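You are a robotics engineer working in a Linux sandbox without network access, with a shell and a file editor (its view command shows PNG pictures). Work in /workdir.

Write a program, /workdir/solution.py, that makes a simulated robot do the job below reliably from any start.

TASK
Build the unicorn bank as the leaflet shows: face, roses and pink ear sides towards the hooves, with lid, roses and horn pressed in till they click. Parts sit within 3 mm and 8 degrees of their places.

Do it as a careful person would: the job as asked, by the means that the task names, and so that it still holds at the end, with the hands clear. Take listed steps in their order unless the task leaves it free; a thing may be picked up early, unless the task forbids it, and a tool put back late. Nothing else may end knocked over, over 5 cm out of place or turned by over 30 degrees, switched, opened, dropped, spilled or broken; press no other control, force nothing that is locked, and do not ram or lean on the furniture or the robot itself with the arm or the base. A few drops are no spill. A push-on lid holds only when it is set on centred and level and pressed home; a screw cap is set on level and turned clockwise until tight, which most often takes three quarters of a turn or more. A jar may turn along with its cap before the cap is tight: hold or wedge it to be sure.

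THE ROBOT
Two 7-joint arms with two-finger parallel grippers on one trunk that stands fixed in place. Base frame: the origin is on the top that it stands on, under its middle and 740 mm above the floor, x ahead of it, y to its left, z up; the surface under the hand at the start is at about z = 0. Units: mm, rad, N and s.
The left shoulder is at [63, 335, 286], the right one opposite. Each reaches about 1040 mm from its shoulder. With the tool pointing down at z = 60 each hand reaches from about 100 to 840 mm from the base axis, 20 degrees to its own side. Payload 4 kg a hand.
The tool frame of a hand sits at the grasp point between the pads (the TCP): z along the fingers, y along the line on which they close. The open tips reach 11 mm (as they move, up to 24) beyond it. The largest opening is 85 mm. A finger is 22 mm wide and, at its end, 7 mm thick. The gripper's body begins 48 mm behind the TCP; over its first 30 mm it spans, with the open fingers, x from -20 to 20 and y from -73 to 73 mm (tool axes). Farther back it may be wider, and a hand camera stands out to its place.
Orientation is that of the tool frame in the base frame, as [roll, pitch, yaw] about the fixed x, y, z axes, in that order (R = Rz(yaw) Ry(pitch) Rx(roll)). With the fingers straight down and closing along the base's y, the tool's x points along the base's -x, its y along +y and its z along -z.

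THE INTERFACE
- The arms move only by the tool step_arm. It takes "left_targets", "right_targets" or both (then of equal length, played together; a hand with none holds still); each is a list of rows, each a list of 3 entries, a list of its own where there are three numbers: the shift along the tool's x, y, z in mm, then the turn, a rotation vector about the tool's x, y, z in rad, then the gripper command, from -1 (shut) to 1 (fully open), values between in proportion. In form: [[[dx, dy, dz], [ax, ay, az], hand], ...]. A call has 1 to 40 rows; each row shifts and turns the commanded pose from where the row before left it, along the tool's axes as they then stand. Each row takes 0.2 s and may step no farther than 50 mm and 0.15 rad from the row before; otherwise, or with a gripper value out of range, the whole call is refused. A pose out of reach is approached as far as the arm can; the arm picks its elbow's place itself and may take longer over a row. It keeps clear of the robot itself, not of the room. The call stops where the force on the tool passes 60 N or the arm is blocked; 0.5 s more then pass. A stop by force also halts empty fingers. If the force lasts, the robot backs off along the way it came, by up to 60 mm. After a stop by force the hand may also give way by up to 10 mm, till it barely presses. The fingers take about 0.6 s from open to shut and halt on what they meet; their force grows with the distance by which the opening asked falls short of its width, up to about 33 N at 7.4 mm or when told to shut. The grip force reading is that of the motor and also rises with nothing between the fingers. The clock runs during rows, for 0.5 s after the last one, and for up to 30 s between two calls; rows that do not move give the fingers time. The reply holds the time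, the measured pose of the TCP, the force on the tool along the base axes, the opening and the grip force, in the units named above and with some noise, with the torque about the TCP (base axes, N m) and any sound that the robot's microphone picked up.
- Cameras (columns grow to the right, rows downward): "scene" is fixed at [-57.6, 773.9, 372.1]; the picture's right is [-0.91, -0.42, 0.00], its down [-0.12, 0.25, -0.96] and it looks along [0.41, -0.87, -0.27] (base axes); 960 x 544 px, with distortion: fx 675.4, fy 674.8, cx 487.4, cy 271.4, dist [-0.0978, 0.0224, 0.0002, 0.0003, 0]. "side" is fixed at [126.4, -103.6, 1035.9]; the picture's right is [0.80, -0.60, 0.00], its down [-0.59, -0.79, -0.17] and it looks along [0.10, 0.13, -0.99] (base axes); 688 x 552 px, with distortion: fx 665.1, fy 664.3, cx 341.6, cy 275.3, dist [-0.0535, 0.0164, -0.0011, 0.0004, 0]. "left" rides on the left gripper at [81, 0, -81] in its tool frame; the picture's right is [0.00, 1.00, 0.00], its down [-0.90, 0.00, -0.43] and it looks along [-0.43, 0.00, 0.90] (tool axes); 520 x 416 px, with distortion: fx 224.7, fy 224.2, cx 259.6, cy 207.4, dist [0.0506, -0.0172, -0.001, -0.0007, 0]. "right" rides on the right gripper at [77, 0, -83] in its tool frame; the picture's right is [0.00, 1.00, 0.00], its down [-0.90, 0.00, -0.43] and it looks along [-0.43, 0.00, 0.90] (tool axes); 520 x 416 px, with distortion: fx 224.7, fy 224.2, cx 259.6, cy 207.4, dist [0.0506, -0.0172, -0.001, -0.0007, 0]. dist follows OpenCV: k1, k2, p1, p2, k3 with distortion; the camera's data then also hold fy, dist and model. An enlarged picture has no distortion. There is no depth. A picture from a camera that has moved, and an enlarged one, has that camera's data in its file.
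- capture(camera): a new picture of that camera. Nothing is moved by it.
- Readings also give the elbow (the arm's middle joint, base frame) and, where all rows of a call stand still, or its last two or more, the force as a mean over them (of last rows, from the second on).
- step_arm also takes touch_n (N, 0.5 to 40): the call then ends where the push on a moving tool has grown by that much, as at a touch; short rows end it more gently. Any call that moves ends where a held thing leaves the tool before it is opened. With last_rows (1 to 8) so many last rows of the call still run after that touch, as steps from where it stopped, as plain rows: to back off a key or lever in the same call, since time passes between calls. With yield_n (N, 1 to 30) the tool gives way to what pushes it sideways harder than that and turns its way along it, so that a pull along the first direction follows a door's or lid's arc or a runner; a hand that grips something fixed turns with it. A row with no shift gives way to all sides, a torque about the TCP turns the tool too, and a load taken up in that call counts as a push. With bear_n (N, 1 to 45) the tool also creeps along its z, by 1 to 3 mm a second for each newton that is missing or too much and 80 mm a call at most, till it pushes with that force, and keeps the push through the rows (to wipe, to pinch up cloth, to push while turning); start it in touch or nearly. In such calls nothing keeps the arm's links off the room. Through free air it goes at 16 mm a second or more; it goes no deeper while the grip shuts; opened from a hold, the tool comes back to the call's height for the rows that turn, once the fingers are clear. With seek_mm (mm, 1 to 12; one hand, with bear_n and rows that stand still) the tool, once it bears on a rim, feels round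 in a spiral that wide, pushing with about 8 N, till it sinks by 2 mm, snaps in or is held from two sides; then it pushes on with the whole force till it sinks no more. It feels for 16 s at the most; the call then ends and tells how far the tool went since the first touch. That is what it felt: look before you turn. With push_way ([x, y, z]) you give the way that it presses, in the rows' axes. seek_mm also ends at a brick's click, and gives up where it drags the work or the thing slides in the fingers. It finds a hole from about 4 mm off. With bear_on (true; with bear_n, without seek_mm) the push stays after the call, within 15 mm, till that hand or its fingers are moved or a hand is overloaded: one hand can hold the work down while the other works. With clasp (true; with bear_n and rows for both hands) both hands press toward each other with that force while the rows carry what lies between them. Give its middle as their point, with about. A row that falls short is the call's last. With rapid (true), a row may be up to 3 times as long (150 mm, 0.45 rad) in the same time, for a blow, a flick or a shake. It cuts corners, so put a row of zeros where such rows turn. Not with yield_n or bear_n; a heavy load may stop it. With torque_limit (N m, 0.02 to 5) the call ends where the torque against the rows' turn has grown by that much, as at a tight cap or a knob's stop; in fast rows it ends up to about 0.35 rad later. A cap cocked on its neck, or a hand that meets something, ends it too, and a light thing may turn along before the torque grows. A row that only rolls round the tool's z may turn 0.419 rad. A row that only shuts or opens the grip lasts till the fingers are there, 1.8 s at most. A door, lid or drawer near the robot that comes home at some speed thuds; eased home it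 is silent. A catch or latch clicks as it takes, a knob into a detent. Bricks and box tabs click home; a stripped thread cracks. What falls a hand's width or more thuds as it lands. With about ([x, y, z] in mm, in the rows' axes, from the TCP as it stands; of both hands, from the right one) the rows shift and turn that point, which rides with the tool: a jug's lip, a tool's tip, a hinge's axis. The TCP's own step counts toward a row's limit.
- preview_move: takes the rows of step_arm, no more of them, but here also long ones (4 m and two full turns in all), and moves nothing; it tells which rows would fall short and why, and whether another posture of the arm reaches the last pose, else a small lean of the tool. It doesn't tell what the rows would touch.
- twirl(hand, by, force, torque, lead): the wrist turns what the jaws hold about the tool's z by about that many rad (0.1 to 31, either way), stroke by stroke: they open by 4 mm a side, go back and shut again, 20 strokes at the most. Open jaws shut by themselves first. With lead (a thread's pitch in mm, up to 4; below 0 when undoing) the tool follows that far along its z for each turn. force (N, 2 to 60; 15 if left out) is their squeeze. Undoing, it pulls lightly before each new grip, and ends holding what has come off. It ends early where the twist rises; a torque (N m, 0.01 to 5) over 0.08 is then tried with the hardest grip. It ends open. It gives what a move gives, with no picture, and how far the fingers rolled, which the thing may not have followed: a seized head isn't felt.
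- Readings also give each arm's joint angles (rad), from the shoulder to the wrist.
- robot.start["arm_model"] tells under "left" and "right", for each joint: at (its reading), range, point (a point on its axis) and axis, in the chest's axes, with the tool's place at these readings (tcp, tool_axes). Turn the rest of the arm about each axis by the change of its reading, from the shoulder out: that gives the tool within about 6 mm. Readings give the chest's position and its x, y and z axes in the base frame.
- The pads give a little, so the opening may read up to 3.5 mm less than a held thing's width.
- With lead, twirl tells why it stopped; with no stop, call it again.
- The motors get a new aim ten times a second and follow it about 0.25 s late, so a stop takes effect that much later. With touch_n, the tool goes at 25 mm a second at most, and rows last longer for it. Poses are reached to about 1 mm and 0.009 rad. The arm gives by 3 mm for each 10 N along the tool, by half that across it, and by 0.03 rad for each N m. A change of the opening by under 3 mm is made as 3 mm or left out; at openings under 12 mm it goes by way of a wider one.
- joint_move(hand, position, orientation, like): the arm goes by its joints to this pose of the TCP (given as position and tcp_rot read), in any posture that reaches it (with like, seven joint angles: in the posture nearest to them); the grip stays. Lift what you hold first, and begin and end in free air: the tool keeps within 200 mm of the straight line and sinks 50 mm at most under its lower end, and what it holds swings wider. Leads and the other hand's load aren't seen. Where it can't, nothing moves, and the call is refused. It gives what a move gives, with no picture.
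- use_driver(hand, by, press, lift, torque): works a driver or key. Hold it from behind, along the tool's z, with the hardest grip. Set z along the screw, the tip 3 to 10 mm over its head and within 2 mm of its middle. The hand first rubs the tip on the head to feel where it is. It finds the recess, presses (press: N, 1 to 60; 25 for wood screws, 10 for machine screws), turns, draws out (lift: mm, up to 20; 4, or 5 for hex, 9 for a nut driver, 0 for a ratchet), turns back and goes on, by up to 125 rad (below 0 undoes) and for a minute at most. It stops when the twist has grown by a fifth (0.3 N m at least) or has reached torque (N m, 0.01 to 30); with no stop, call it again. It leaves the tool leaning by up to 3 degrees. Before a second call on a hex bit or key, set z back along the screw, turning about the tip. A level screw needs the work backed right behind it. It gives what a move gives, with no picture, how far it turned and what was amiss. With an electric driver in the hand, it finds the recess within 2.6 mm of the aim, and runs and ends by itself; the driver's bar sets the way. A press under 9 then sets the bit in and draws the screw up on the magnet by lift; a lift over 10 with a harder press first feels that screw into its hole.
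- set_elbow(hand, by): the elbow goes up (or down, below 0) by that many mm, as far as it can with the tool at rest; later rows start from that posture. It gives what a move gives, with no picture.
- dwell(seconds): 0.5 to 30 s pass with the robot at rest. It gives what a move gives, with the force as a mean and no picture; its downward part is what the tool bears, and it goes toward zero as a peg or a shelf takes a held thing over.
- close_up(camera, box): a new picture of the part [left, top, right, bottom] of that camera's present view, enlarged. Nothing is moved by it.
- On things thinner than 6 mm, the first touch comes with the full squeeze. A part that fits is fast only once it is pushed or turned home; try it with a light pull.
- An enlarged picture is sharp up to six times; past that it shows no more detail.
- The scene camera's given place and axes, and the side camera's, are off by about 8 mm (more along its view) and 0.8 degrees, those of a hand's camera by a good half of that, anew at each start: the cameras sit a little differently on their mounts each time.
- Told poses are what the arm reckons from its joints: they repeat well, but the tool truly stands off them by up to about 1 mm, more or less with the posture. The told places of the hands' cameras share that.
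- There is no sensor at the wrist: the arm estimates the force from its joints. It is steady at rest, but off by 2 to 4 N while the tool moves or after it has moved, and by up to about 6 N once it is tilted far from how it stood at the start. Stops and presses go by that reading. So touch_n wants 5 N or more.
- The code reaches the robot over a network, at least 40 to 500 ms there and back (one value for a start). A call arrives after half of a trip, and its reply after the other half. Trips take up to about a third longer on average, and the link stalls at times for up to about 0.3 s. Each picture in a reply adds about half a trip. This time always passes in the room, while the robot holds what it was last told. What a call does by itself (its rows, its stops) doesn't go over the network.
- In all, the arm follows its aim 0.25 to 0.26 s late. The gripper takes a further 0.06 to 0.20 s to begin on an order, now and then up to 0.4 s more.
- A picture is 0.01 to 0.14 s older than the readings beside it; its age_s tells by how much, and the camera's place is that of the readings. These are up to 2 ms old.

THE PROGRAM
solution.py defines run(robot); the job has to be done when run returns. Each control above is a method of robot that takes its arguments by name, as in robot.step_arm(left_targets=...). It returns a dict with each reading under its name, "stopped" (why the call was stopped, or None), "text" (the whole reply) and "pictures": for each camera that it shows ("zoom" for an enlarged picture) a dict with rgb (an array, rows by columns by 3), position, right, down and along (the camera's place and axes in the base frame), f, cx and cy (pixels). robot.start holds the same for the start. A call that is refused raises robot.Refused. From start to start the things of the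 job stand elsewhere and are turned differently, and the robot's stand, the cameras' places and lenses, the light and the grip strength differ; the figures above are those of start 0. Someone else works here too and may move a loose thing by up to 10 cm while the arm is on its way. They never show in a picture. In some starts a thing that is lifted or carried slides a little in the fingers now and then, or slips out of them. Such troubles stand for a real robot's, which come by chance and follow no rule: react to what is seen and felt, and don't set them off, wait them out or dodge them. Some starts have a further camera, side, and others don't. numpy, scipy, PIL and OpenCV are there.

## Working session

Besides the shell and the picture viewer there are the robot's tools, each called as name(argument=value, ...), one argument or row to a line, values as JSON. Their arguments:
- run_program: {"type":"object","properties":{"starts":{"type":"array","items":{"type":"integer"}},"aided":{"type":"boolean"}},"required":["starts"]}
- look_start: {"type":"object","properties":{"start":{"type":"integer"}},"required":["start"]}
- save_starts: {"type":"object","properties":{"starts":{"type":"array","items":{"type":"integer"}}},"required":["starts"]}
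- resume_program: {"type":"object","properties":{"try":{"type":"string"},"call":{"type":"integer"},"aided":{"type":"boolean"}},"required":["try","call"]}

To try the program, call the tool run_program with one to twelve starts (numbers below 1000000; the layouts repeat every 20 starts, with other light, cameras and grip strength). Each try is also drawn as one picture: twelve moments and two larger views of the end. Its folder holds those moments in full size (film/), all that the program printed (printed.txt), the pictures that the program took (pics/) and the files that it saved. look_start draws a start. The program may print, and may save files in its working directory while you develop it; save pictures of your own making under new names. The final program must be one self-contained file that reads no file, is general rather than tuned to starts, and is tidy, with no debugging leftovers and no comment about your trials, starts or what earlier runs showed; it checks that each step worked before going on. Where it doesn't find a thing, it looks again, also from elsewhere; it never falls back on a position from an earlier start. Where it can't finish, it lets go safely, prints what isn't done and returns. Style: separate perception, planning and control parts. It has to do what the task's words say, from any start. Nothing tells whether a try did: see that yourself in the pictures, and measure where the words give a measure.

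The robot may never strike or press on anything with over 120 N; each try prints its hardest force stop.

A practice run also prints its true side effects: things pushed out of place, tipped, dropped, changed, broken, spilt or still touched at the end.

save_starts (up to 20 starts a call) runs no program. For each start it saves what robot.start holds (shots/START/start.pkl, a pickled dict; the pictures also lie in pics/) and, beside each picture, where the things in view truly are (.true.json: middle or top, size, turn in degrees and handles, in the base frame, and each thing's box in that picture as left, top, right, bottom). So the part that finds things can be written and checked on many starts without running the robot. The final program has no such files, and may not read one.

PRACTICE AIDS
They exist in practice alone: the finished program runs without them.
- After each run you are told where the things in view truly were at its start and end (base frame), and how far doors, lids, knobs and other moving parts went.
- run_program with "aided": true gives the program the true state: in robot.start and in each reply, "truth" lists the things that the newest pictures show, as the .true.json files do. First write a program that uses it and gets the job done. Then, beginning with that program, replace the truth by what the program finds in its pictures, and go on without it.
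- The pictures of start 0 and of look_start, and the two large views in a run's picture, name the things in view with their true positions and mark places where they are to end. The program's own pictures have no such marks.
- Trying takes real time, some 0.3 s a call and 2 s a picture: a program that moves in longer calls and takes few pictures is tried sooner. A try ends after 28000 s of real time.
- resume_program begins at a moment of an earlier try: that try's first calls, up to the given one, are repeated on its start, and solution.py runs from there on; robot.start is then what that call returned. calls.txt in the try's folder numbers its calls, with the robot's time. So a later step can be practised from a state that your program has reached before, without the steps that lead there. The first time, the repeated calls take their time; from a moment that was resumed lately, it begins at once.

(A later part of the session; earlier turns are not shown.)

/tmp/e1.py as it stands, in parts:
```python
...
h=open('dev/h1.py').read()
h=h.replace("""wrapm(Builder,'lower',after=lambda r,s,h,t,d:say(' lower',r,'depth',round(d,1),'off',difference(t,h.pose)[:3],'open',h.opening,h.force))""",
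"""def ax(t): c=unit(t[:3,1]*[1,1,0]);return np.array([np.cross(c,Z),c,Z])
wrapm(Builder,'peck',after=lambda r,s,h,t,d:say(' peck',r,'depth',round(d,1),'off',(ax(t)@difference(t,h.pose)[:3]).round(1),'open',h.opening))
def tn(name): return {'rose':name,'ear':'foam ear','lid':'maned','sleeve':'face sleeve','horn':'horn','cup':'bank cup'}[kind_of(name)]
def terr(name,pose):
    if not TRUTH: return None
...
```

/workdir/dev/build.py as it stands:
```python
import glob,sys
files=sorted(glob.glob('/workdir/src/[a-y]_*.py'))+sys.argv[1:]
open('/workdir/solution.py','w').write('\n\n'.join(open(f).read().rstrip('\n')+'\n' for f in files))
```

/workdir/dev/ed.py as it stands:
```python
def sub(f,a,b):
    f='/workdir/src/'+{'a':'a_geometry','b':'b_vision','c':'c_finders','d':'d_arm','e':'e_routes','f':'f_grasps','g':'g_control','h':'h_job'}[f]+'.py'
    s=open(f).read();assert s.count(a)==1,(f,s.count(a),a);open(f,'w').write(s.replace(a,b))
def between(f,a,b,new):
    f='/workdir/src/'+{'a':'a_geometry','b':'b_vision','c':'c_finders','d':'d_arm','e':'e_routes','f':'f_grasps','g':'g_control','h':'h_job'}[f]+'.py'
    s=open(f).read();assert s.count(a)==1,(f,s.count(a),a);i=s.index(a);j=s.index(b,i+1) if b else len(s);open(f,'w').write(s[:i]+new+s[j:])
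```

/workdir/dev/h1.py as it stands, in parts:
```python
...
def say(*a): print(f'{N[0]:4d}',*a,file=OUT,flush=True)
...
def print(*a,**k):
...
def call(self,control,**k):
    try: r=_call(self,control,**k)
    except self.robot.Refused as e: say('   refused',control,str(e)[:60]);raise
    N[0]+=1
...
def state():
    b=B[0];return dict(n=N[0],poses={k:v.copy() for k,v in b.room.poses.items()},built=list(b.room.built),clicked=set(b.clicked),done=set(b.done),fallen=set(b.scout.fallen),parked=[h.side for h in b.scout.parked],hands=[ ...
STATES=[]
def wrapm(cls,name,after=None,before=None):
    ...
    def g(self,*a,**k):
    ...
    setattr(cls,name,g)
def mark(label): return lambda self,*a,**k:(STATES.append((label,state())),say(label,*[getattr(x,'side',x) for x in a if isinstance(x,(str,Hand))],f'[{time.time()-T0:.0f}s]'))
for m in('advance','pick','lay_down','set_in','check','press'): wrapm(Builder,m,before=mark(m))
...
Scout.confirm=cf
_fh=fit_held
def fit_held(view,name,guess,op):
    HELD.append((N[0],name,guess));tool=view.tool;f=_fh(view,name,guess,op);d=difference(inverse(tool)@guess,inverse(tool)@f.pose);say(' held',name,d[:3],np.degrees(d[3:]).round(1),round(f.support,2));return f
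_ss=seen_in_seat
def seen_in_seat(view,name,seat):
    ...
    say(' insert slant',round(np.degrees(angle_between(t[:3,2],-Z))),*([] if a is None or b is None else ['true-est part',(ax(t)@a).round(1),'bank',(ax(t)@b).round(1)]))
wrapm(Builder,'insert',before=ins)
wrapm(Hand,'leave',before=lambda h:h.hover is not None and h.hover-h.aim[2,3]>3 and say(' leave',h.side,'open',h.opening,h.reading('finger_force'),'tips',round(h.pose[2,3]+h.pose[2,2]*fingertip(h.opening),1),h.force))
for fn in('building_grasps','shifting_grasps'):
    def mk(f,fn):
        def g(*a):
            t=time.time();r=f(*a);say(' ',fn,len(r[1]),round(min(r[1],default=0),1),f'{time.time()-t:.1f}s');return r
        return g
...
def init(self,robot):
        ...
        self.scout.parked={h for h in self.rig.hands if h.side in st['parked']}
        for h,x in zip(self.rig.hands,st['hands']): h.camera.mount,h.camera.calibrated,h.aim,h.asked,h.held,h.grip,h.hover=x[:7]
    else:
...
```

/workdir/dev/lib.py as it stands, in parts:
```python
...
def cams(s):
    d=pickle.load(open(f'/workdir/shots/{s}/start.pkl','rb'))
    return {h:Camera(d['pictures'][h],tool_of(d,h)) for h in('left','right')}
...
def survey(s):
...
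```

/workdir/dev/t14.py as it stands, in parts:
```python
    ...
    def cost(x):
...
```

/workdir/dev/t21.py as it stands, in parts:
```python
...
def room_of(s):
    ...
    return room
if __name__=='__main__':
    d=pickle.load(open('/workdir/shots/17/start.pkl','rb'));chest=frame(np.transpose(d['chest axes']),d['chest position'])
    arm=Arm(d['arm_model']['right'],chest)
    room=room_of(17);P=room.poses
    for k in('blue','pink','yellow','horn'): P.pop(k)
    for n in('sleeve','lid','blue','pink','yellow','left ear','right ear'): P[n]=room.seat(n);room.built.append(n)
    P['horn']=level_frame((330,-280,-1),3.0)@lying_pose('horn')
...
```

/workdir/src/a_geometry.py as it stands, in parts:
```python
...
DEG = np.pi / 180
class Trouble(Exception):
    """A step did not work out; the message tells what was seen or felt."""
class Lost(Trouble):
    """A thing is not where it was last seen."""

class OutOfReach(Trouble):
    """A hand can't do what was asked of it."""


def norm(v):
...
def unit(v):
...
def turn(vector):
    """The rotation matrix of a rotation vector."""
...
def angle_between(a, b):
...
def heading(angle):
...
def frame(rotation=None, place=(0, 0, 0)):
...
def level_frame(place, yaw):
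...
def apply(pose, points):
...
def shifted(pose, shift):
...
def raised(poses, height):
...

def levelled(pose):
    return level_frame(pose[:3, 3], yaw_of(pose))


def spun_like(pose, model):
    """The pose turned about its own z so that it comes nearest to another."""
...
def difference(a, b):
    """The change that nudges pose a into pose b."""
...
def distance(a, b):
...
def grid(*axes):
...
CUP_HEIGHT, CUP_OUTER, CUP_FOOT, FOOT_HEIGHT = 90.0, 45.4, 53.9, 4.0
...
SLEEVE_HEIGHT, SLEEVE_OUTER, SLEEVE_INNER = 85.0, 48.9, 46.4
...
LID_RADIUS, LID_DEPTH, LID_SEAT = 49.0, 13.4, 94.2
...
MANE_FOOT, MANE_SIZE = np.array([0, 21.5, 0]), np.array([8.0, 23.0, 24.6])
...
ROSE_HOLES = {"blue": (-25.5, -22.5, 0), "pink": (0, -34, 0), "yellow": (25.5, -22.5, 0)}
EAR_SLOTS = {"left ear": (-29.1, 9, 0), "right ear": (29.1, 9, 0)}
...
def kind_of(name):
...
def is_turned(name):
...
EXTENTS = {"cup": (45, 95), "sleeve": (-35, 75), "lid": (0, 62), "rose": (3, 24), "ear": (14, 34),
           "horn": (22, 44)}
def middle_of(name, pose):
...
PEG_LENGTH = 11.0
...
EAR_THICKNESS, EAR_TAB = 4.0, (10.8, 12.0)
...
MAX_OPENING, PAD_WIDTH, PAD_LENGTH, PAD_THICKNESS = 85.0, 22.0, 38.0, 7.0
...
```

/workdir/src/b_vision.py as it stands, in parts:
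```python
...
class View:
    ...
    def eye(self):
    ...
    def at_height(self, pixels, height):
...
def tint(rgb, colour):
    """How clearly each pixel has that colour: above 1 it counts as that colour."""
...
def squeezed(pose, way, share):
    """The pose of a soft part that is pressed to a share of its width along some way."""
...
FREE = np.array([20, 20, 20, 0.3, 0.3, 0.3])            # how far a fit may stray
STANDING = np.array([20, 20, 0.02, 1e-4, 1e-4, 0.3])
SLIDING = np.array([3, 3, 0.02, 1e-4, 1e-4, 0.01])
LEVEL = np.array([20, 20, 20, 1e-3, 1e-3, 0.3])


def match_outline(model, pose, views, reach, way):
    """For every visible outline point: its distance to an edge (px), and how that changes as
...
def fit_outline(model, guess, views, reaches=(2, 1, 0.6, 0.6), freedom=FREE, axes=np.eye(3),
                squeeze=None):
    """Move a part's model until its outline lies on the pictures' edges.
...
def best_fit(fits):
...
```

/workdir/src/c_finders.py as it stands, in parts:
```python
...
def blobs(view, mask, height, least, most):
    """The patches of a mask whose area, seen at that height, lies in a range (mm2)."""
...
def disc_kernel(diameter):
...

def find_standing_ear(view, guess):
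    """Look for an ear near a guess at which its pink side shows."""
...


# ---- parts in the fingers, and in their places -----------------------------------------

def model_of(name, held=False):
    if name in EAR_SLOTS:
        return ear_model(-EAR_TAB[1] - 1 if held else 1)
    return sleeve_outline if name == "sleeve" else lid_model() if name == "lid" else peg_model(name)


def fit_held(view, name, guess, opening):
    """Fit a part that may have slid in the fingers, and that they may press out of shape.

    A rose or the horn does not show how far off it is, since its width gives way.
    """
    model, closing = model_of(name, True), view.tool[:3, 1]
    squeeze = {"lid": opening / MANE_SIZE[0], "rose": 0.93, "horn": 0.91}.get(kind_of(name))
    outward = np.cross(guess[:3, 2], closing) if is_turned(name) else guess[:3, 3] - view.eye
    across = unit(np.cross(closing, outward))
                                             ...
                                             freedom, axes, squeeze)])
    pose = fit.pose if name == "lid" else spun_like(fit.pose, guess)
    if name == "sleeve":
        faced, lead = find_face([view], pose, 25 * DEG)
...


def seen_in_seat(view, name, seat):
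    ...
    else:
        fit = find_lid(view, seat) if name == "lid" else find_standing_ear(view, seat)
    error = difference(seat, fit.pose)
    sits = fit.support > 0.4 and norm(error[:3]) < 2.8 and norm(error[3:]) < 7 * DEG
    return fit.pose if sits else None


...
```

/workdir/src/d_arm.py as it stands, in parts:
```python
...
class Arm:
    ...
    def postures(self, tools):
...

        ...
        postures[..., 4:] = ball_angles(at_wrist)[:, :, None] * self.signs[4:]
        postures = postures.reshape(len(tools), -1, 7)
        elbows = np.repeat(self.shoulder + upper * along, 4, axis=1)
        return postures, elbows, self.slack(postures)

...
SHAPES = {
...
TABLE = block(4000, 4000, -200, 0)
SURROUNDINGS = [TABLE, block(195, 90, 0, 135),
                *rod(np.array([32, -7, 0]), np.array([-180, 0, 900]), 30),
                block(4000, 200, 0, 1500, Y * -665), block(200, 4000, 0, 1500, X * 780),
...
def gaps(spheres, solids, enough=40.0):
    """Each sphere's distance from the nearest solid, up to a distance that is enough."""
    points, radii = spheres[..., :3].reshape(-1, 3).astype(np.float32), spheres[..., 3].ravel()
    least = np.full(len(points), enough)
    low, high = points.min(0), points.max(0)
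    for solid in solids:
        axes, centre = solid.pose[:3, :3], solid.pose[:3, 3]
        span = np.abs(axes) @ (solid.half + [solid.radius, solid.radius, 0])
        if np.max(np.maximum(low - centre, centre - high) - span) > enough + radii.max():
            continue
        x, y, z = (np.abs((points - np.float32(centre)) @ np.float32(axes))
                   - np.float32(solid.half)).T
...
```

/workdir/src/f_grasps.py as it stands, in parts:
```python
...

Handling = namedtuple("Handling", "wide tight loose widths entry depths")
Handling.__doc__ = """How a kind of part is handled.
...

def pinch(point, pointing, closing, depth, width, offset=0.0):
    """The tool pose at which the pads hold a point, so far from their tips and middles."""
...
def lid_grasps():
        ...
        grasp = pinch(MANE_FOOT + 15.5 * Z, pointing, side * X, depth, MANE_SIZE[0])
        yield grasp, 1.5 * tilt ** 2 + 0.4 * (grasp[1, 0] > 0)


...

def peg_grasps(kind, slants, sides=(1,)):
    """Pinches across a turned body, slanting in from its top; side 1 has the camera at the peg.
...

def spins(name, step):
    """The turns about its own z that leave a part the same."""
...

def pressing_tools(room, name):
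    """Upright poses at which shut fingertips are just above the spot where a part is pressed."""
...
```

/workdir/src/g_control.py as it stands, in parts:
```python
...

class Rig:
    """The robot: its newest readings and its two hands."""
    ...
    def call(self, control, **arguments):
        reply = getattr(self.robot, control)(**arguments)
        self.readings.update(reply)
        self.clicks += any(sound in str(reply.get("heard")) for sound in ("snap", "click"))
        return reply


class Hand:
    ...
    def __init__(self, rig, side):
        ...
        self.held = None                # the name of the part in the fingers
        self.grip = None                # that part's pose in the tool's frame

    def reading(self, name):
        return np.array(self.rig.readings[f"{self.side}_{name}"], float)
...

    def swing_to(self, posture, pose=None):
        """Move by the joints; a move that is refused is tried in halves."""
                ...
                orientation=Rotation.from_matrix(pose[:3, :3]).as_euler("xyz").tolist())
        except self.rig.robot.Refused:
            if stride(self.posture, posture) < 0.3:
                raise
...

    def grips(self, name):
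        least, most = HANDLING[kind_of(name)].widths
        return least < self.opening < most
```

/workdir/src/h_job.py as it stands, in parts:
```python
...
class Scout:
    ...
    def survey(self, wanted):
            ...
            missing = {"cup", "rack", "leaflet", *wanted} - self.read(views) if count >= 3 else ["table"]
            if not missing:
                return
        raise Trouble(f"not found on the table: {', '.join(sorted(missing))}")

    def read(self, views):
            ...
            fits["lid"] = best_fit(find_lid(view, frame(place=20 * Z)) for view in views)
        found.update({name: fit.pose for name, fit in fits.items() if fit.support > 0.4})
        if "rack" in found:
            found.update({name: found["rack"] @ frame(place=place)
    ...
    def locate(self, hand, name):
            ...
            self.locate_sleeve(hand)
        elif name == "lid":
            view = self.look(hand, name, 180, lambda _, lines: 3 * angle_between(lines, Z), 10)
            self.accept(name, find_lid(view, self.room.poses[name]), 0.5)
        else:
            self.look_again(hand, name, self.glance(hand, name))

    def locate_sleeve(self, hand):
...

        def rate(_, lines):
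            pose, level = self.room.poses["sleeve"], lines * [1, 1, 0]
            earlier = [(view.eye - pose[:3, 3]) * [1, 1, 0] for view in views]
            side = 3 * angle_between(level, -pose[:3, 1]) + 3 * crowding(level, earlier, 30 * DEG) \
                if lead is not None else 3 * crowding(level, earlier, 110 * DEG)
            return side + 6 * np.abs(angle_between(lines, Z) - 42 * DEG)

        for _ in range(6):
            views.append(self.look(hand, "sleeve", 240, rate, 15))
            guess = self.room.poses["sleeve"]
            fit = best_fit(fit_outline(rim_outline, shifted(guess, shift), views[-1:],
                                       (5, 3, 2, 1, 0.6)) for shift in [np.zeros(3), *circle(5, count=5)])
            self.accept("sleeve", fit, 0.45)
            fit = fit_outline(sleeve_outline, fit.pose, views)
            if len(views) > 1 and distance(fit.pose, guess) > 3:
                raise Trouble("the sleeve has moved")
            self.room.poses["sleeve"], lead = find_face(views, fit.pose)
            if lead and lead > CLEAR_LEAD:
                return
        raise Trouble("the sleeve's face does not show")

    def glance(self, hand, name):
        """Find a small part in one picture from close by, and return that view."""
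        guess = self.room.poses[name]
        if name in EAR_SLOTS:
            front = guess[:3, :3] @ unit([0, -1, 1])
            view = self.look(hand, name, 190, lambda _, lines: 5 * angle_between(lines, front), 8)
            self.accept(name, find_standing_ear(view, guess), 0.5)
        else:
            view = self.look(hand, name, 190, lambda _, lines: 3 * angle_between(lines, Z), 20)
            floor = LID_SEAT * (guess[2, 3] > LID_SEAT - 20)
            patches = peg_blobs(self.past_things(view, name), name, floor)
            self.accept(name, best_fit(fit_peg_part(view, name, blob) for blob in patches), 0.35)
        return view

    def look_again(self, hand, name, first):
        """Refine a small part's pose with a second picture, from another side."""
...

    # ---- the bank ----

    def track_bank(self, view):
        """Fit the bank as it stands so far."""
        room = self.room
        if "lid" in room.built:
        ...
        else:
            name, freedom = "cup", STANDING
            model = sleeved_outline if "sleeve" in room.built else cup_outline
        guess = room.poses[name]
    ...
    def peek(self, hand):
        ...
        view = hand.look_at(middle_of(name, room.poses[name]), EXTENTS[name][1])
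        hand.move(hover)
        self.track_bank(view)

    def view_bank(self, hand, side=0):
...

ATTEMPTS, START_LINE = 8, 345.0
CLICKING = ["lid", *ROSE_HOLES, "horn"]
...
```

```bash
cd /workdir && cp -r src dev/src_v032 && python3 - <<'EOF'
import sys;sys.path.insert(0,'dev')
from ed import *
between('f','Handling = namedtuple("Handling"','def pinch(','''Span = namedtuple("Span", "wide tight loose")
Span.__doc__ = "The openings asked for going round a part, for holding it and for letting it go."
SPANS = {"sleeve": Span(30, 0, 22), "lid": Span(24, 3, 22), "rose": Span(30, 17.4, 26),
         "ear": Span(18, 0, 14), "horn": Span(30, 16.4, 24)}
EDGEWISE = Span(32, 18.5, 26.5)         # for an ear that is taken by its edges

Grasps = namedtuple("Grasps", "poses costs span")
Grasps.__doc__ = "Tool poses in a part's frame, what each costs, and the openings for them."

# For each kind of part: the height above its seat at which it enters the bank, and the depths
# at which it may be let go, the best first.
ENTRIES = {"sleeve": (86.0, (67,)), "lid": (CUP_HEIGHT + LID_DEPTH - LID_SEAT, (6,)),
           "rose": (PEG_LENGTH, (7, 5.5, 4)), "ear": (EAR_TAB[1], (10, 7, 4)),
           "horn": (PEG_LENGTH, (7, 5.5, 4))}
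HOVER = 55.0                            # hands come straight down from so high


''')
sub('f','''def pinch(point,''','''def gathered(choices, span):
    """Grasps from pairs of a pose and a cost."""
    choices = list(choices)
    return Grasps(np.reshape([pose for pose, _ in choices], (-1, 4, 4)),
                  np.array([cost for _, cost in choices], float), span)


def pinch(point,''')
sub('f','''        yield grasp, 1.5 * tilt ** 2 + 0.4 * (grasp[1, 0] > 0)
''','''        yield grasp, 1.5 * tilt ** 2 + (grasp[1, 0] > 0) * (0.4 + 4 * max(0, tilt))
''')
sub('f','''def peg_grasps(kind''','''def edge_grasps():
    """Pinches on an ear's edges with the pads' corners, slanting in from its tip over one face."""
    for face, slant, height in grid((-1, 1), np.arange(30, 61, 10) * DEG, (12, 16, 20, 24)):
        pointing = turn(X * face * slant) @ -Z
        corner = np.array([0, face * (EAR_THICKNESS / 2 - 1.0), height])
        grasp = pinch(corner, pointing, face * X, 0, 22.0, -PAD_WIDTH / 2)
        yield grasp, 0.15 * (height - 12)


def peg_grasps(kind''')
between('f','def spins(name, step):','def pressing_tools','''def clearing_grasps(name, pose, opening):
    """Pinches from any side that may get a rose or the horn out of a corner."""
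    points = apply(pose, surface_points(SHAPES[kind_of(name)]))
    body = apply(pose, 8 * Z)
    for yaw, tilt, offset in grid(range(0, 360, 15), range(-60, 61, 20), (-7, 0, 7)):
        closing = heading(yaw * DEG)
        pointing = turn(closing * tilt * DEG) @ -Z
        local = apply(inverse(pinch(body, pointing, closing, 0, opening, offset)), points)
        between = local[np.abs(local[:, 0]) < PAD_WIDTH / 2 + 2, 1]
        middle = body + closing * (between.min() + between.max()) / 2
        for depth in (6, 3, 0) if np.ptp(between) < opening - 3 else ():
            grasp = inverse(pose) @ pinch(middle, pointing, closing, depth, opening - 5, offset)
            yield grasp, 0.1 * abs(offset) + 0.3 * (6 - depth) + abs(grasp[2, 1])


def usual_grasps(name):
    """The sets of grasps with which a part may be set in, the best first."""
    kind = kind_of(name)
    choices = {"sleeve": sleeve_grasps(), "lid": lid_grasps(), "ear": ear_grasps(),
               "rose": peg_grasps("rose", (45, 60, 72)),
               "horn": peg_grasps("horn", (40, 50, 60, 70))}[kind]
    yield gathered(choices, SPANS[kind])
    if kind == "ear":
        yield gathered(edge_grasps(), EDGEWISE)


def spins(name, step):
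    """The turns about its own z that leave a part the same."""
    angles = np.arange(0, 360 if is_turned(name) else 1, step) * DEG
    return np.array([level_frame((0, 0, 0), angle) for angle in angles])


def seatings(room, name, step):
    """The poses at which a part may be let go in the bank, and costs for the shallow ones."""
    (entry, depths), poses = ENTRIES[kind_of(name)], room.seat(name) @ spins(name, step)
    return (np.vstack([raised(poses, entry - depth) for depth in depths]),
            np.repeat(0.3 * (depths[0] - np.array(depths)), len(poses)))


def lift_at_bank(name):
    return HOVER + ENTRIES[kind_of(name)][1][0]


def costing(grasps, costs):
    """The grasps with some costs added, but for those that become impossible."""
    costs = grasps.costs + costs
    return Grasps(grasps.poses[np.isfinite(costs)], costs[np.isfinite(costs)], grasps.span)


def all_round(grasps, name, pose):
    """The grasps from every side of a turned part, beginning with the side that is up."""
    spun = spins(name, 12)
    if is_turned(name):
        spun = level_frame((0, 0, 0), np.arctan2(-pose[2, 1], -pose[2, 0])) @ spun
    return Grasps((spun @ grasps.poses[:, None]).reshape(-1, 4, 4),
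                  grasps.costs.repeat(len(spun)), grasps.span)


def lean_costs(tools):
    """Tools have to point downward, by preference with their fingers at the same height."""
    return np.where(tools[:, 2, 2] < -0.4, 4 * tools[:, 2, 1] ** 2, np.inf)


def for_taking(arm, solids, pose, grasps):
    """Those grasps with which an arm can take a part at that pose."""
    grasps = costing(grasps, lean_costs(pose @ grasps.poses))
    return costing(grasps, site_costs(arm, pose @ grasps.poses, grasps.span.wide, solids, HOVER))


def for_setting(arm, room, solids, name, grasps):
    """Those grasps with which an arm can set a part in."""
    poses, depth_costs = seatings(room, name, 20)
    tools = (poses @ grasps.poses[:, None]).reshape(-1, 4, 4)
    costs = site_costs(arm, tools, grasps.span.loose, solids, lift_at_bank(name))
    return costing(grasps, (costs.reshape(-1, len(poses)) + depth_costs).min(1))


def first_usable(sets):
    return next((grasps for grasps in sets if len(grasps.costs)), None)


def building_grasps(arm, room, solids, name):
    """The grasps with which an arm can take a part and also set it in, or None."""
    pose = room.poses[name]
    return first_usable(
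        for_taking(arm, solids, pose,
                   all_round(for_setting(arm, room, solids, name, grasps), name, pose))
        for grasps in usual_grasps(name))


def shifting_grasps(arm, room, solids, name):
    """The grasps with which an arm can take a part to lay it down afresh, or None."""
    pose, sets = room.poses[name], usual_grasps(name)
    if is_turned(name):
        kind = kind_of(name)
        across = gathered(peg_grasps(kind, range(60, 136, 15), (1, -1)), SPANS[kind])
        across = costing(across, hand_costs(RESTS[kind][0] @ across.poses, 26, [TABLE], HOVER)
                         + (across.poses[:, 2, 0] > 0))
        sets = itertools.chain([all_round(across, name, pose)], (
            gathered(clearing_grasps(name, pose, wide), Span(wide, wide - 9.5, wide))
            for wide in (27, 34)))
    return first_usable(for_taking(arm, solids, pose, grasps) for grasps in sets)


# The ways in which each kind of part may be let go, a little above the table.  A rose or the
# horn that lies has its x pointing down.
RESTS = {"sleeve": [frame(place=Z * (SLEEVE_HEIGHT + 0.5))],
         "lid": [frame(place=Z * (LID_DEPTH + 0.5))],
         "rose": [frame(turn(Y * 86 * DEG), (-3, 0, 10.7)), frame(turn(Y * np.pi), (0, 0, 17))],
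         "horn": [frame(turn(Y * 102 * DEG), (-22, 0, 13.9))],
         "ear": [frame(turn(X * side * np.pi / 2), (0, side * 14, 2.5)) for side in (-1, 1)]
                + [frame(place=Z * (EAR_TAB[1] + 1))]}


def free_places(room, name):
    """The best places on bare table for a part, as level poses, and their costs."""
    places = grid(range(170, 451, 35), range(-455, 561, 35), (0,))
    radius = EXTENTS[kind_of(name)][1]
    spare = gaps(as_spheres(places + 8 * Z, radius), room.things([name]), 45)
    costs = np.where(spare > 5, (45 - spare) / 12 + norm(places - room.poses[name][:3, 3]) / 150,
                     np.inf)
    best, yaws = costs.argsort()[:30], np.arange(0, 360, 30) * DEG
    return (np.array([level_frame(place, yaw) for place in places[best] for yaw in yaws]),
            costs[best].repeat(len(yaws)))


def retaking_costs(arm, solids, places, rest, sets):
    """What it costs to take a part that rests so at each place, with the best of some grasps."""
    grasps = first_usable(
        costing(grasps, lean_costs(rest @ grasps.poses)
                + hand_costs(rest @ grasps.poses, grasps.span.wide, [TABLE], HOVER))
        for grasps in sets)
    if grasps is None:
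        return np.inf
    tools = places @ rest @ grasps.poses[grasps.costs.argmin()]
    return site_costs(arm, tools, grasps.span.wide, solids, HOVER)


def resting_tools(arm, room, solids, name, grip, opening):
    """Tool poses at which to lay a held part down so that it is easily built in, and costs."""
    sets = [for_setting(arm, room, solids, name, grasps) for grasps in usual_grasps(name)]
    places, place_costs = free_places(room, name)
    tools, costs, pointing = [], [], inverse(grip)[:3, 2]
    spin = level_frame((0, 0, 0), -np.arctan2(pointing[1], pointing[0]) * is_turned(name))
    for rest in RESTS[kind_of(name)]:
        tool = rest @ spin @ inverse(grip)
        drop = max(0, 1 - apply(tool, finger_points(opening)[:, :3])[:, 2].min())
        tools.append(places @ raised(tool, drop))
        costs.append(place_costs + 0.3 * drop + lean_costs(tool[None])
                     + np.minimum(retaking_costs(arm, solids, places, rest, sets), 12))
    return np.vstack(tools), np.concatenate(costs)


''')
sub('d','''SURROUNDINGS = [TABLE, block(195, 90, 0, 135),
''','''SURROUNDINGS = [TABLE, post(56, 0, 45), post(44, 0, 85), block(220, 90, 70, 135, X * -25),
''')
sub('d','''    points, radii = spheres[..., :3].reshape(-1, 3).astype(np.float32), spheres[..., 3].ravel()
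    least = np.full(len(points), enough)
    low, high = points.min(0), points.max(0)
    for solid in solids:
        axes, centre = solid.pose[:3, :3], solid.pose[:3, 3]
        span = np.abs(axes) @ (solid.half + [solid.radius, solid.radius, 0])
        if np.max(np.maximum(low - centre, centre - high) - span) > enough + radii.max():
''','''    points, radii = spheres[..., :3].reshape(-1, 3).astype(np.float32), spheres[..., 3].ravel()
    least = np.full(len(points), enough, float)
    low, high = points.min(0, initial=np.inf), points.max(0, initial=-np.inf)
    reach = enough + radii.max(initial=0)
    for solid in solids:
        axes, centre = solid.pose[:3, :3], solid.pose[:3, 3]
        span = np.abs(axes) @ (solid.half + [solid.radius, solid.radius, 0])
        if np.max(np.maximum(low - centre, centre - high) - span) > reach:
''')
sub('d','''        postures = postures.reshape(len(tools), -1, 7)
''','''        postures = postures.reshape(len(tools), 4 * len(self.SWIVELS), 7)
''')
sub('a','''class OutOfReach(Trouble):
    """A hand can't do what was asked of it."""
''','''class BadGrip(Trouble):
    """A part can't be set in the way it is held."""


class OutOfReach(Trouble):
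    """A hand can't do what was asked of it."""


class Refusal(OutOfReach):
    """The robot has refused a call."""
''')
sub('a','''def levelled(pose):''','''def is_upright(pose):
    return pose[2, 2] > 0.8


def levelled(pose):''')
# control
sub('g','''        reply = getattr(self.robot, control)(**arguments)
''','''        try:
            reply = getattr(self.robot, control)(**arguments)
        except self.robot.Refused as refusal:
            raise Refusal(f"{control} was refused: {refusal}") from refusal
''')
sub('g','''        except self.rig.robot.Refused:
            if stride(self.posture''','''        except Refusal:
            if stride(self.posture''')
sub('g','''                except self.rig.robot.Refused:
''','''                except Refusal:
''')
sub('g','''        self.grip = None                # that part's pose in the tool's frame
''','''        self.grip = None                # that part's pose in the tool's frame
        self.span = None                # the openings with which it is handled
''')
sub('g','''    def swing_to(''','''    def squeeze(self, first):
        """Shut on a part only a little further than its width, trying an opening first."""
        for opening in np.arange(first, 0, -SHORTFALL):
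            self.set_opening(opening)
            if self.grips():
                break
        width = self.opening
        if abs(width - SHORTFALL - self.asked) > 0.7:
            self.set_opening(width + 3)
            self.set_opening(max(0, width - SHORTFALL))

    def grips(self):
        return self.opening > self.asked + 1

    def swing_to(''')
between('g','''
    def grips(self, name):''',None,'')
sub('g','''class Rig:''','''SHORTFALL = 4.3                         # an opening so much too small presses with about 15 N


class Rig:''')
EOF
grep -n "HANDLING\|grips(" src/*.py | cut -c1-120
```

```text
src/g_control.py:102:            if self.grips():
src/g_control.py:109:    def grips(self):
src/h_job.py:225:        if not hand.grips(name):
src/h_job.py:358:            if hand.held and not hand.grips(hand.held):
src/h_job.py:388:        room, handling = self.room, HANDLING[kind_of(name)]
src/h_job.py:399:        if not hand.grips(name):
src/h_job.py:412:        hand.set_opening(HANDLING[kind_of(name)].loose)
src/h_job.py:421:                           HANDLING[kind_of(name)].loose)
src/h_job.py:428:        room, handling = self.room, HANDLING[kind_of(name)]
src/h_job.py:466:        if not hand.grips(hand.held):
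```

```bash
cd /workdir && python3 - <<'EOF'
import sys;sys.path.insert(0,'dev')
from ed import *
between('c','def find_standing_ear(view, guess):','# ---- parts in the fingers','''def find_standing_ear(view, guess, freedom=FREE):
    """Look for an ear near a guess at which its pink side shows."""
    middle = apply(guess, (0, -EAR_THICKNESS / 2, 16.5))
    mask = colour_mask(view, "pink", 1, middle[2])
    rays = [view.rays(blob.pixel) for blob in blobs(view, mask, middle[2], 60, 600)]
    normal = guess[:3, 1]
    shifts = [view.eye + ray * ((middle - view.eye) @ normal) / (ray @ normal) - middle
              for ray in rays]
    return best_fit(fit_outline(ear_model(1), shifted(guess, shift), [view], (2.5, 1.5, 1, 0.6),
                                freedom, guess[:3, :3])
                    for shift in shifts + [np.zeros(3)] if norm(shift) < 12)


def ear_blobs(view):
    """The patches of white, with or without pink in them, that have the size of an ear."""
    scale = view.scale(view.at_height(view.size / 2, 0))
    pink = colour_mask(view, "pink", 1, 8)
    white = view.rgb.min(2)
    ground = cv2.morphologyEx(np.where(pink, np.float32(255), white), cv2.MORPH_OPEN,
                              np.ones((int(36 * scale) | 1,) * 2))
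    found = []
    for contrast in (1.12, 1.22, 1.4):
        mask = unblocked(view, (white > contrast * ground) | (pink > 0), 8)
        mask = cv2.morphologyEx(mask, cv2.MORPH_CLOSE, disc_kernel(2.5 * scale))
        mask = cv2.morphologyEx(mask, cv2.MORPH_OPEN, disc_kernel(6 * scale))
        found += [blob for blob in blobs(view, mask, 8, 450, 1300)
                  if 32 < long_axis(view, blob)[0] < 62]
    return found


def find_lying_ear(view):
    """Look for an ear that lies on either of its faces."""
    fits = []
    for blob in ear_blobs(view):
        way, pink = long_axis(view, blob)[1], np.mean(tint(view.rgb[blob.mask], "pink") > 1) > 0.15
        for along, rise in grid((-1, 1), (0, -0.35, 0.35)):
            tip = unit(along * way + rise * Z)
            side = unit(np.cross(tip, Z)) * (1 if pink else -1)
            guess = frame(np.column_stack([side, np.cross(tip, side), tip]), blob.place - 13 * tip)
            fits.append(fit_outline(model_of("left ear", True), guess, [view],
                                    (4, 3, 2, 1.2, 0.8, 0.6), FREE * [1, 1, 0.4, 0.5, 0.5, 1]))
    return best_fit(fits)


''')
between('c','def model_of(name, held=False):','def fit_held','''def model_of(name, whole):
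    """A part's outline; an ear's tab is left out unless it is to be whole."""
    if name in EAR_SLOTS:
        return ear_model(-EAR_TAB[1] - 1 if whole else 1)
    return sleeve_outline if name == "sleeve" else lid_model() if name == "lid" else peg_model(name)


''')
sub('c','''    squeeze = {"lid": opening / MANE_SIZE[0], "rose": 0.93, "horn": 0.91}.get(kind_of(name))
''','''    squeeze = {"lid": opening / MANE_SIZE[0], "rose": 0.96, "horn": 0.98,
               "ear": 0.9}.get(kind_of(name))
''')
sub('c','''    pose = fit.pose if name == "lid" else spun_like(fit.pose, guess)
''','''    pose = spun_like(fit.pose, guess) if is_turned(name) or name == "sleeve" else fit.pose
''')
sub('c','''    else:
        fit = find_lid(view, seat) if name == "lid" else find_standing_ear(view, seat)
''','''    elif name == "lid":
        fit = find_lid(view, seat)
    else:
        fit = find_standing_ear(view, seat, IN_SLOT)
''')
sub('b','''LEVEL = np.array([20, 20, 20, 1e-3, 1e-3, 0.3])
''','''LEVEL = np.array([20, 20, 20, 1e-3, 1e-3, 0.3])
UNTURNED = np.array([20, 20, 0.02, 1e-4, 1e-4, 0.003])
IN_SLOT = np.array([20, 0.01, 20, 0.003, 0.3, 0.003])
''')
# ---- scout
sub('h','''            if not missing:
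                return
''','''            if not missing:
                return
        self.fallen -= missing
''')
sub('h','''        found.update({name: fit.pose for name, fit in fits.items() if fit.support > 0.4})
''','''        for name in self.fallen & set(loose):
            fits[name] = best_fit(find_lying_ear(self.past_things(view, name)) for view in views)
        found.update({name: fit.pose for name, fit in fits.items() if fit.support > 0.4})
''')
sub('h','''        if name in EAR_SLOTS:
            front = guess[:3, :3] @ unit([0, -1, 1])
            view = self.look(hand, name, 190, lambda _, lines: 5 * angle_between(lines, front), 8)
            self.accept(name, find_standing_ear(view, guess), 0.5)
        else:
            view = self.look(hand, name, 190, lambda _, lines: 3 * angle_between(lines, Z), 20)
            floor = LID_SEAT * (guess[2, 3] > LID_SEAT - 20)
            patches = peg_blobs(self.past_things(view, name), name, floor)
            self.accept(name, best_fit(fit_peg_part(view, name, blob) for blob in patches), 0.35)
        return view
''','''        if name in EAR_SLOTS and is_upright(guess):
            front = guess[:3, :3] @ unit([0, -1, 1])
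            view = self.look(hand, name, 190, lambda _, lines: 5 * angle_between(lines, front), 8)
            self.fallen.add(name)
            self.accept(name, find_standing_ear(view, guess), 0.5)
            self.fallen.remove(name)
            return view
        view = self.look(hand, name, 190, lambda _, lines: 3 * angle_between(lines, Z), 20)
        if name in EAR_SLOTS:
            self.accept(name, find_lying_ear(self.past_things(view, name)), 0.5)
        else:
            floor = LID_SEAT * (guess[2, 3] > LID_SEAT - 20)
            patches = peg_blobs(self.past_things(view, name), name, floor)
            self.accept(name, best_fit(fit_peg_part(view, name, blob) for blob in patches), 0.35)
        return view
''')
between('h','''        def rate(_, lines):
            oblique = lines @ pose''','''    # ---- the bank ----''','''        def rate(_, lines):
            oblique = np.abs(lines @ pose[:3, 2]) if is_turned(name) else \\
                lines @ pose[:3, 1] if is_upright(pose) else -lines[:, 2]
            return 2 * oblique + 6 * crowding(lines, [before], 50 * DEG)

        views = [first, self.look(hand, name, 170, rate, 4)]
        model = model_of(name, not is_upright(pose))
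        self.accept(name, best_fit(fit_outline(model, shifted(pose, unit(before) * depth), views)
                                   for depth in (0, -2, 2, -4, 4, -7, 7)), 0.4)

    def confirm(self, hand, name):
        """From just above a part, see that it is still there."""
        pose = self.room.poses[name]
        view = hand.look_at(middle_of(name, pose), EXTENTS[kind_of(name)][1])
        fit = fit_outline(model_of(name, not is_upright(pose)), pose, [view], (2, 1.2, 0.8, 0.6),
                          SLIDING)
        if fit.support < 0.3 or distance(fit.pose, pose) > 3:
            raise Trouble(f"the {title(name)} has moved")
        if name not in EAR_SLOTS:       # an ear may show only its edge from here
            self.room.poses[name] = fit.pose

    def measure_grip(self, hand):
        """See how the held part sits in the fingers."""
        name = hand.held
        if not hand.grips():
            raise Lost(f"the {title(name)} has left the fingers")
        if hand.span == SPANS["ear"]:   # the pads hide it, and they hold it straight
            return
        kind = kind_of(name)
        view = hand.look_at(middle_of(name, hand.pose @ hand.grip), EXTENTS[kind][1] + 4, name)
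        fit = fit_held(view, name, view.tool @ hand.grip, hand.opening)
        if fit.support < 0.47:
            raise BadGrip(f"the {title(name)} does not show in the fingers")
        hand.grip = inverse(view.tool) @ fit.pose

''')
sub('h','''    def track_bank(self, view):
        """Fit the bank as it stands so far."""
''','''    def track_bank(self, view, hooves_show=True):
        """Fit the bank as it stands so far."""
''')
sub('h','''            name, freedom = "cup", STANDING
''','''            name, freedom = "cup", STANDING if hooves_show else UNTURNED
''')
sub('h','''        hand.move(hover)
        self.track_bank(view)
''','''        hand.move(hover)
        self.track_bank(view, hooves_show=False)
''')
# ---- builder
between('h','ATTEMPTS, START_LINE',None,'''ATTEMPTS, START_LINE = 10, 345.0
CLICKING = ["lid", *ROSE_HOLES, "horn"]
GAP, PECKS = 2.5, 16                    # a seat is tried from so high, and so many times at most
PRESSES = (18, 8)                       # the steps (N) by which a push grows until a part clicks


class Builder:
    """Fetches each part, sets it in, checks it and presses it home."""

    def __init__(self, robot):
        self.rig, self.room = Rig(robot), Room()
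        self.scout = Scout(self.rig, self.room)
        self.clicked = set()
        self.done = set()

    def build(self):
        for hand in self.rig.hands:     # out from under whatever stands ahead
            hand.shift(min(0, START_LINE - hand.pose[0, 3]) * X)
        self.scout.survey(["sleeve", "lid"])
        for name in ("sleeve", "lid"):
            if not self.persist(name):
                return
        for hand in self.rig.hands:
            with contextlib.suppress(Trouble):
                self.prepare(hand)
        self.scout.survey([])
        for _ in range(2):
            for name in SMALL_PARTS:
                if name not in self.done and not self.persist(name):
                    self.empty_hands()
            with contextlib.suppress(Trouble):
                self.check(self.nearer_hand("cup"), self.room.filled())
            if self.done == set(PARTS):
                break

    def prepare(self, hand):
        self.scout.engage(hand)
        self.scout.calibrate(hand)

    def nearer_hand(self, name):
        pose = self.room.poses.get(name, np.eye(4))
        return self.rig.hands[int(pose[1, 3] < -30)]

    def holder(self):
        return next((hand for hand in self.rig.hands if hand.held), None)

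    def persist(self, name):
        """Work on one part until it is done, recovering from what goes wrong."""
        trouble, switched = None, False
        for _ in range(ATTEMPTS):
            try:
                self.recover(name, trouble)
                nearer = self.nearer_hand(name)
                self.advance(self.holder() or (nearer.other if switched else nearer), name)
                self.done.add(name)
                return True
            except Trouble as error:
                print(f"{title(name)}: {error}")
                trouble = error
                switched ^= isinstance(trouble, OutOfReach) and not self.holder()
                self.withdraw()
        return False

    def recover(self, name, trouble):
        """Look afresh for what is lost, or lay down what can't be set in as it is held."""
        if isinstance(trouble, Lost):
            self.scout.survey([name] if name in self.scout.loose() else [])
            if self.holder():
                self.scout.engage(self.holder())
        elif isinstance(trouble, (BadGrip, OutOfReach)) and self.holder():
            self.lay_down(self.holder())

    def advance(self, hand, name):
        """Do what is still to be done for one part."""
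        self.prepare(hand)
        if name not in self.room.built:
            if hand.held is None:
                self.fetch(hand, name)
            self.set_in(hand, name)
        self.check(hand, [name])
        if name in CLICKING and name not in self.clicked:
            self.press(hand, name)

    def withdraw(self):
        """Take the hands up from the work, and note what they have lost."""
        for hand in self.rig.hands:
            if hand.held and not hand.grips():
                self.room.poses.pop(hand.held, None)
                hand.held = None
            with contextlib.suppress(Trouble):
                hand.leave()

    def empty_hands(self):
        if self.holder():
            self.scout.engage(self.holder())
            self.lay_down(self.holder())

    # ---- taking ----

    def fetch(self, hand, name):
        """Take a part so that it can be set in; it may have to be laid afresh first."""
        room = self.room
        for _ in range(4):
            if name in room.poses and name in SMALL_PARTS:
                for other in set(self.scout.loose()) & set(room.poses) - {name}:
                    if distance(room.poses[other], room.poses[name]) < 85 and is_turned(other):
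                        with contextlib.suppress(Trouble):
                            self.scout.glance(hand, other)
            self.scout.locate(hand, name)
            solids = hand.obstacles(room, [name])
            grasps = building_grasps(hand.arm, room, solids, name)
            if grasps is not None:
                return self.pick(hand, name, grasps)
            grasps = shifting_grasps(hand.arm, room, solids, name)
            if grasps is None:
                break
            self.pick(hand, name, grasps)
            self.lay_down(hand)
        raise OutOfReach(f"the {hand.side} hand has no grasp for it")

    def pick(self, hand, name, grasps):
        room, span = self.room, grasps.span
        hand.set_opening(span.wide)
        tool = hand.travel(room, room.poses[name] @ grasps.poses, grasps.costs, HOVER, among=[name])
        grasp = inverse(room.poses[name]) @ tool
        self.scout.confirm(hand, name)
        tool = room.poses[name] @ grasp
        hand.line_up(tool, 10, 0.7)
        if not hand.shift(-10 * Z, 2, touch_n=6) and hand.pose[2, 3] > tool[2, 3] + 1.5:
            raise Trouble("the fingers met something beside it")
        if is_turned(name):
            hand.squeeze(span.tight)
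        else:
            hand.set_opening(span.tight)
        hand.rest(2)
        if not hand.grips() or hand.opening > span.wide - 2:
            width = hand.opening
            hand.set_opening(span.wide)
            raise Trouble(f"the fingers shut to {width:.1f} mm")
        hand.held, hand.grip, hand.span = name, inverse(hand.pose) @ room.poses[name], span
        self.clicked.discard(name)
        hand.leave()

    # ---- putting ----

    def let_go(self, hand):
        self.room.poses[hand.held] = hand.pose @ hand.grip
        hand.set_opening(hand.span.loose)
        hand.held = None
        hand.rest(2)
        hand.leave()

    def lay_down(self, hand):
        """Lay the held part on bare table, the way it is best taken."""
        tools, costs = resting_tools(hand.arm, self.room, hand.obstacles(self.room), hand.held,
                                     hand.grip, hand.span.loose)
        tool = hand.travel(self.room, tools, costs, HOVER, hand.span.loose)
        if hand.move(raised(tool, 20), 10, touch_n=8):
            hand.move(tool, 1.5, touch_n=5)
        if not hand.grips():
            raise Lost("it has left the fingers")
        self.let_go(hand)

    def set_in(self, hand, name):
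        """Lower the held part into the bank, and let it go once it is in."""
        room = self.room
        self.scout.measure_grip(hand)
        for _ in range(3):
            planned, (poses, costs) = hand.grip, seatings(room, name, 10)
            tool = hand.travel(room, poses @ inverse(planned), costs, lift_at_bank(name),
                               hand.span.loose)
            proud = (tool @ planned)[2, 3] - room.seat(name)[2, 3]
            self.scout.peek(hand)
            self.scout.measure_grip(hand)
            slide = difference(planned, hand.grip)
            if norm(slide[:3]) < 1.5 and norm(slide[3:]) < 4 * DEG:
                break
        seat = raised(room.seat(name), proud)
        if is_turned(name):
            seat = spun_like(seat, hand.pose @ hand.grip)
        tool, depth = seat @ inverse(hand.grip), ENTRIES[kind_of(name)][0] - proud
        if name in EAR_SLOTS:
            tool = self.sound(hand, tool, depth)
        clicks = self.rig.clicks
        self.insert(hand, tool, depth)
        self.let_go(hand)
        room.poses[name] = room.seat(name)
        room.built.append(name)
        if self.rig.clicks > clicks:
            self.clicked.add(name)

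    def sound(self, hand, tool, depth):
        """Correct a tool pose for how far the held ear sticks out, by touching the bare lid."""
        hand.line_up(shifted(tool, 5 * self.room.poses["lid"][:3, 1]), depth + 14, 1.0)
        if hand.shift(-20 * Z, 1.2, touch_n=5):
            raise BadGrip("it does not reach the lid")
        rise = hand.pose[2, 3] - tool[2, 3] - depth
        hand.shift(5 * Z, 3)
        return raised(tool, rise)

    def insert(self, hand, tool, depth):
        """Feel for the way down to a tool pose at which the held part is that deep in."""
        name, misses = hand.held, []
        shift = next_peck(tool, name, misses)
        hand.line_up(shifted(tool, shift), depth + GAP)
        above = shifted(hand.aim, -shift)
        while not self.peck(hand, tool, depth):
            misses.append(difference(tool, hand.pose)[:3])
            if len(misses) == PECKS:
                raise BadGrip("it does not go in")
            above[2, 3] = max(above[2, 3], hand.pose[2, 3] + GAP - 0.5)
            hand.shift((above[2, 3] - hand.aim[2, 3]) * Z, 3)
            hand.move(shifted(above, next_peck(tool, name, misses)), 3)

    def peck(self, hand, tool, depth):
        """Lower the held part from just above its seat; tells whether it went in."""
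        height, opening = hand.pose[2, 3] - tool[2, 3], hand.opening
        goal = raised(hand.aim, -height)
        entered = hand.shift((max(0, depth - 4.5) - height) * Z, 0.8, touch_n=5)
        if entered or hand.opening > opening + 0.3:     # a soft part spreads as its fit takes
            hand.move(goal, 3, touch_n=8)
        if not hand.grips():
            raise Lost("it has left the fingers")
        return depth - (hand.pose[2, 3] - tool[2, 3]) > max(2.5, depth / 4)

    def check(self, hand, names):
        """See that some parts sit where they belong; those that don't count as loose again."""
        room, doubtful = self.room, list(names)
        self.scout.engage(hand)
        hand.set_opening(MAX_OPENING)
        for side in (0, -1, 1):
            view = self.scout.view_bank(hand, side)
            if "lid" not in names:
                self.scout.track_bank(view)
            for name in list(doubtful):
                pose = seen_in_seat(view, name, room.seat(name))
                if pose is not None:
                    room.poses[name] = levelled(pose)
                    doubtful.remove(name)
            if not doubtful:
                return
        room.built = [name for name in room.built if name not in doubtful]
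        self.done -= set(doubtful)
        raise Trouble(f"not in its place: {', '.join(map(title, doubtful))}")

    def press(self, hand, name):
        """Press on a part with shut fingertips until it clicks."""
        hand.set_opening(0)
        tool = hand.travel(self.room, pressing_tools(self.room, name), 0, 40)
        clicks = self.rig.clicks
        hand.line_up(tool, 8, 1.0)
        goal = raised(hand.aim, -28)
        for force in PRESSES:
            if self.rig.clicks == clicks:
                hand.move(goal, 1.3, touch_n=force)
        hand.leave()
        if self.rig.clicks == clicks:
            raise Trouble("it did not click")
        self.clicked.add(name)

    def finish(self):
        """Lay down what is still held, take the hands clear and tell what is left to do."""
        self.withdraw()
        with contextlib.suppress(Trouble):
            self.empty_hands()
        for hand in self.rig.hands:
            with contextlib.suppress(Trouble):
                self.scout.park(hand)
        left = [title(name) for name in PARTS if name not in self.done]
        print(f"Not done: {', '.join(left)}." if left else "The unicorn bank is built.")


def run(robot):
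    builder = Builder(robot)
    try:
        builder.build()
    except Trouble as trouble:
        print(trouble)
    builder.finish()
''')
EOF
python3 - <<'EOF'
s=open('/workdir/dev/h1.py').read()
s=s.replace("except self.robot.Refused as e: say('   refused',control,str(e)[:60]);raise","except Refusal as e: say('   refused',str(e)[:70]);raise")
s=s.replace("say(' ',fn,len(r[1]),round(min(r[1],default=0),1),f'{time.time()-t:.1f}s')","say(' ',fn,None if r is None else (len(r[1]),round(float(min(r[1])),1),r.span.wide),f'{time.time()-t:.1f}s')")
s=s.replace("h.held,h.grip,h.hover,h.posture)","h.held,h.grip,h.hover,h.posture,None if h.span is None else tuple(h.span))")
s=s.replace("h.held,h.grip,h.hover=x[:7]","h.held,h.grip,h.hover=x[:7];h.span=Span(*x[8]) if len(x)>8 and x[8] else SPANS[kind_of(h.held)] if h.held else None")
s=s.replace("if isinstance(x,(str,Hand))]","if isinstance(x,(str,Hand,list))]")
s=s.replace("_fh=fit_held\n","_sq=squeezed;SH=[1]\ndef squeezed(p,w,s): SH[0]=s;return _sq(p,w,s)\n_fh=fit_held\n")
s=s.replace("np.degrees(d[3:]).round(1),round(f.support,2));return f","np.degrees(d[3:]).round(1),f'op {op} sh {SH[0]:.2f}',round(f.support,2));return f")
s=s.replace("wrapm(Builder,'insert',before=ins)","wrapm(Builder,'insert',before=ins)\nwrapm(Builder,'sound',after=lambda r,s,h,t,d:say(' sounded',round(r[2,3]-t[2,3],1)))")
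open('/workdir/dev/h1.py','w').write(s)
EOF
cat > dev/t42.py <<'EOF'
from lib import *
from t21 import room_of
import time
def setup(s,built):
    d=pickle.load(open(f'/workdir/shots/{s}/start.pkl','rb'));chest=frame(np.transpose(d['chest axes']),d['chest position'])
    arms={h:Arm(d['arm_model'][h],chest) for h in('left','right')}
    room=room_of(s);P=room.poses
    for k in('blue','pink','yellow','horn'): P.pop(k,None)
    for n in built: P[n]=room.seat(n);room.built.append(n)
    return arms,room
def info(g): return None if g is None else (len(g.costs),round(float(g.costs.min()),1),g.span.wide,(g.poses[g.costs.argmin()][:3,2]).round(2))
if __name__=='__main__':
  for s in (17,6,19):
    arms,room=setup(s,('sleeve','lid','blue','pink','yellow'));P=room.poses;arm=arms['right']
    for name in EAR_SLOTS:
        t=time.time();g=for_setting(arm,room,room.solids([name]),name,gathered(edge_grasps(),EDGEWISE))
        print(s,name,[(int(round(np.degrees(np.arcsin(p[1,2])))),round(c,1)) for p,c in zip(g.poses,g.costs.tolist())],round(time.time()-t,1))
    for k in (0,1):
        for yaw in (0,1.5,3,4.5):
            P['left ear']=level_frame((300,-370,-.5),yaw)@RESTS['ear'][k];t=time.time()
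            print(k,yaw,info(building_grasps(arm,room,room.solids(['left ear']),'left ear')),info(shifting_grasps(arm,room,room.solids(['left ear']),'left ear')),round(time.time()-t,1))
EOF
python3 dev/build.py dev/h1.py && cd dev && python3 t42.py 2>&1 | cut -c1-220
```

```text
17 left ear [(-40, 4.1), (-40, 3.4), (-40, 3.4), (-40, 4.1), (30, 2.3), (30, 2.3), (30, 2.4), (30, 3.0), (40, 1.6), (40, 2.1), (40, 2.4), (40, 3.0), (50, 1.5), (50, 2.0), (50, 2.5), (50, 3.0), (60, 1.5), (60, 1.9), (60, 
17 right ear [(-40, 4.2), (-40, 3.3), (-40, 3.5), (-40, 4.2), (-50, 4.7), (-50, 4.2), (-50, 3.9), (-50, 4.5), (30, 2.4), (30, 2.4), (30, 2.5), (30, 3.1), (40, 1.7), (40, 2.2), (40, 2.5), (40, 3.1), (50, 1.6), (50, 2.1), 
0 0 None None 0.2
0 1.5 None None 0.1
0 3 None None 0.1
0 4.5 None None 0.1
1 0 None None 0.1
1 1.5 None None 0.1
1 3 None None 0.1
1 4.5 None None 0.1
6 left ear [(-30, 1.9), (-30, 2.3), (-30, 2.5), (-30, 3.1), (-40, 3.3), (-40, 2.6), (-40, 2.6), (-40, 3.2), (-50, 3.5), (-50, 3.1), (-50, 2.7), (-50, 3.3), (30, 2.4), (30, 2.4), (30, 2.5), (30, 3.1), (40, 1.7), (40, 2.2)
6 right ear [(-30, 1.9), (-30, 2.3), (-30, 2.5), (-30, 3.1), (-40, 3.4), (-40, 2.7), (-40, 2.6), (-40, 3.2), (-50, 3.5), (-50, 3.1), (-50, 2.7), (-50, 3.3), (30, 2.6), (30, 2.5), (30, 2.7), (30, 3.2), (40, 1.9), (40, 2.4
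0 0 None None 0.2
0 1.5 None None 0.1
0 3 None None 0.1
0 4.5 None None 0.2
1 0 None None 0.1
1 1.5 None None 0.2
1 3 None None 0.2
1 4.5 None None 0.1
19 left ear [(-40, 3.9), (-40, 3.1), (-40, 3.2), (-40, 3.8), (30, 2.3), (30, 2.3), (30, 2.4), (30, 3.0), (40, 1.6), (40, 2.1), (40, 2.4), (40, 3.0), (50, 1.5), (50, 1.9), (50, 2.4), (50, 3.0), (60, 1.5), (60, 1.9), (60, 
19 right ear [(-40, 3.7), (-40, 3.0), (-40, 3.0), (-40, 3.6), (-50, 3.8), (-50, 3.4), (-50, 3.0), (-50, 3.6), (30, 2.3), (30, 2.3), (30, 2.4), (30, 3.0), (40, 1.6), (40, 2.1), (40, 2.4), (40, 3.0), (50, 1.5), (50, 1.9), 
0 0 None None 0.2
0 1.5 None None 0.1
0 3 None None 0.1
0 4.5 None None 0.2
1 0 None None 0.1
1 1.5 None None 0.1
1 3 None None 0.2
1 4.5 None None 0.1
```

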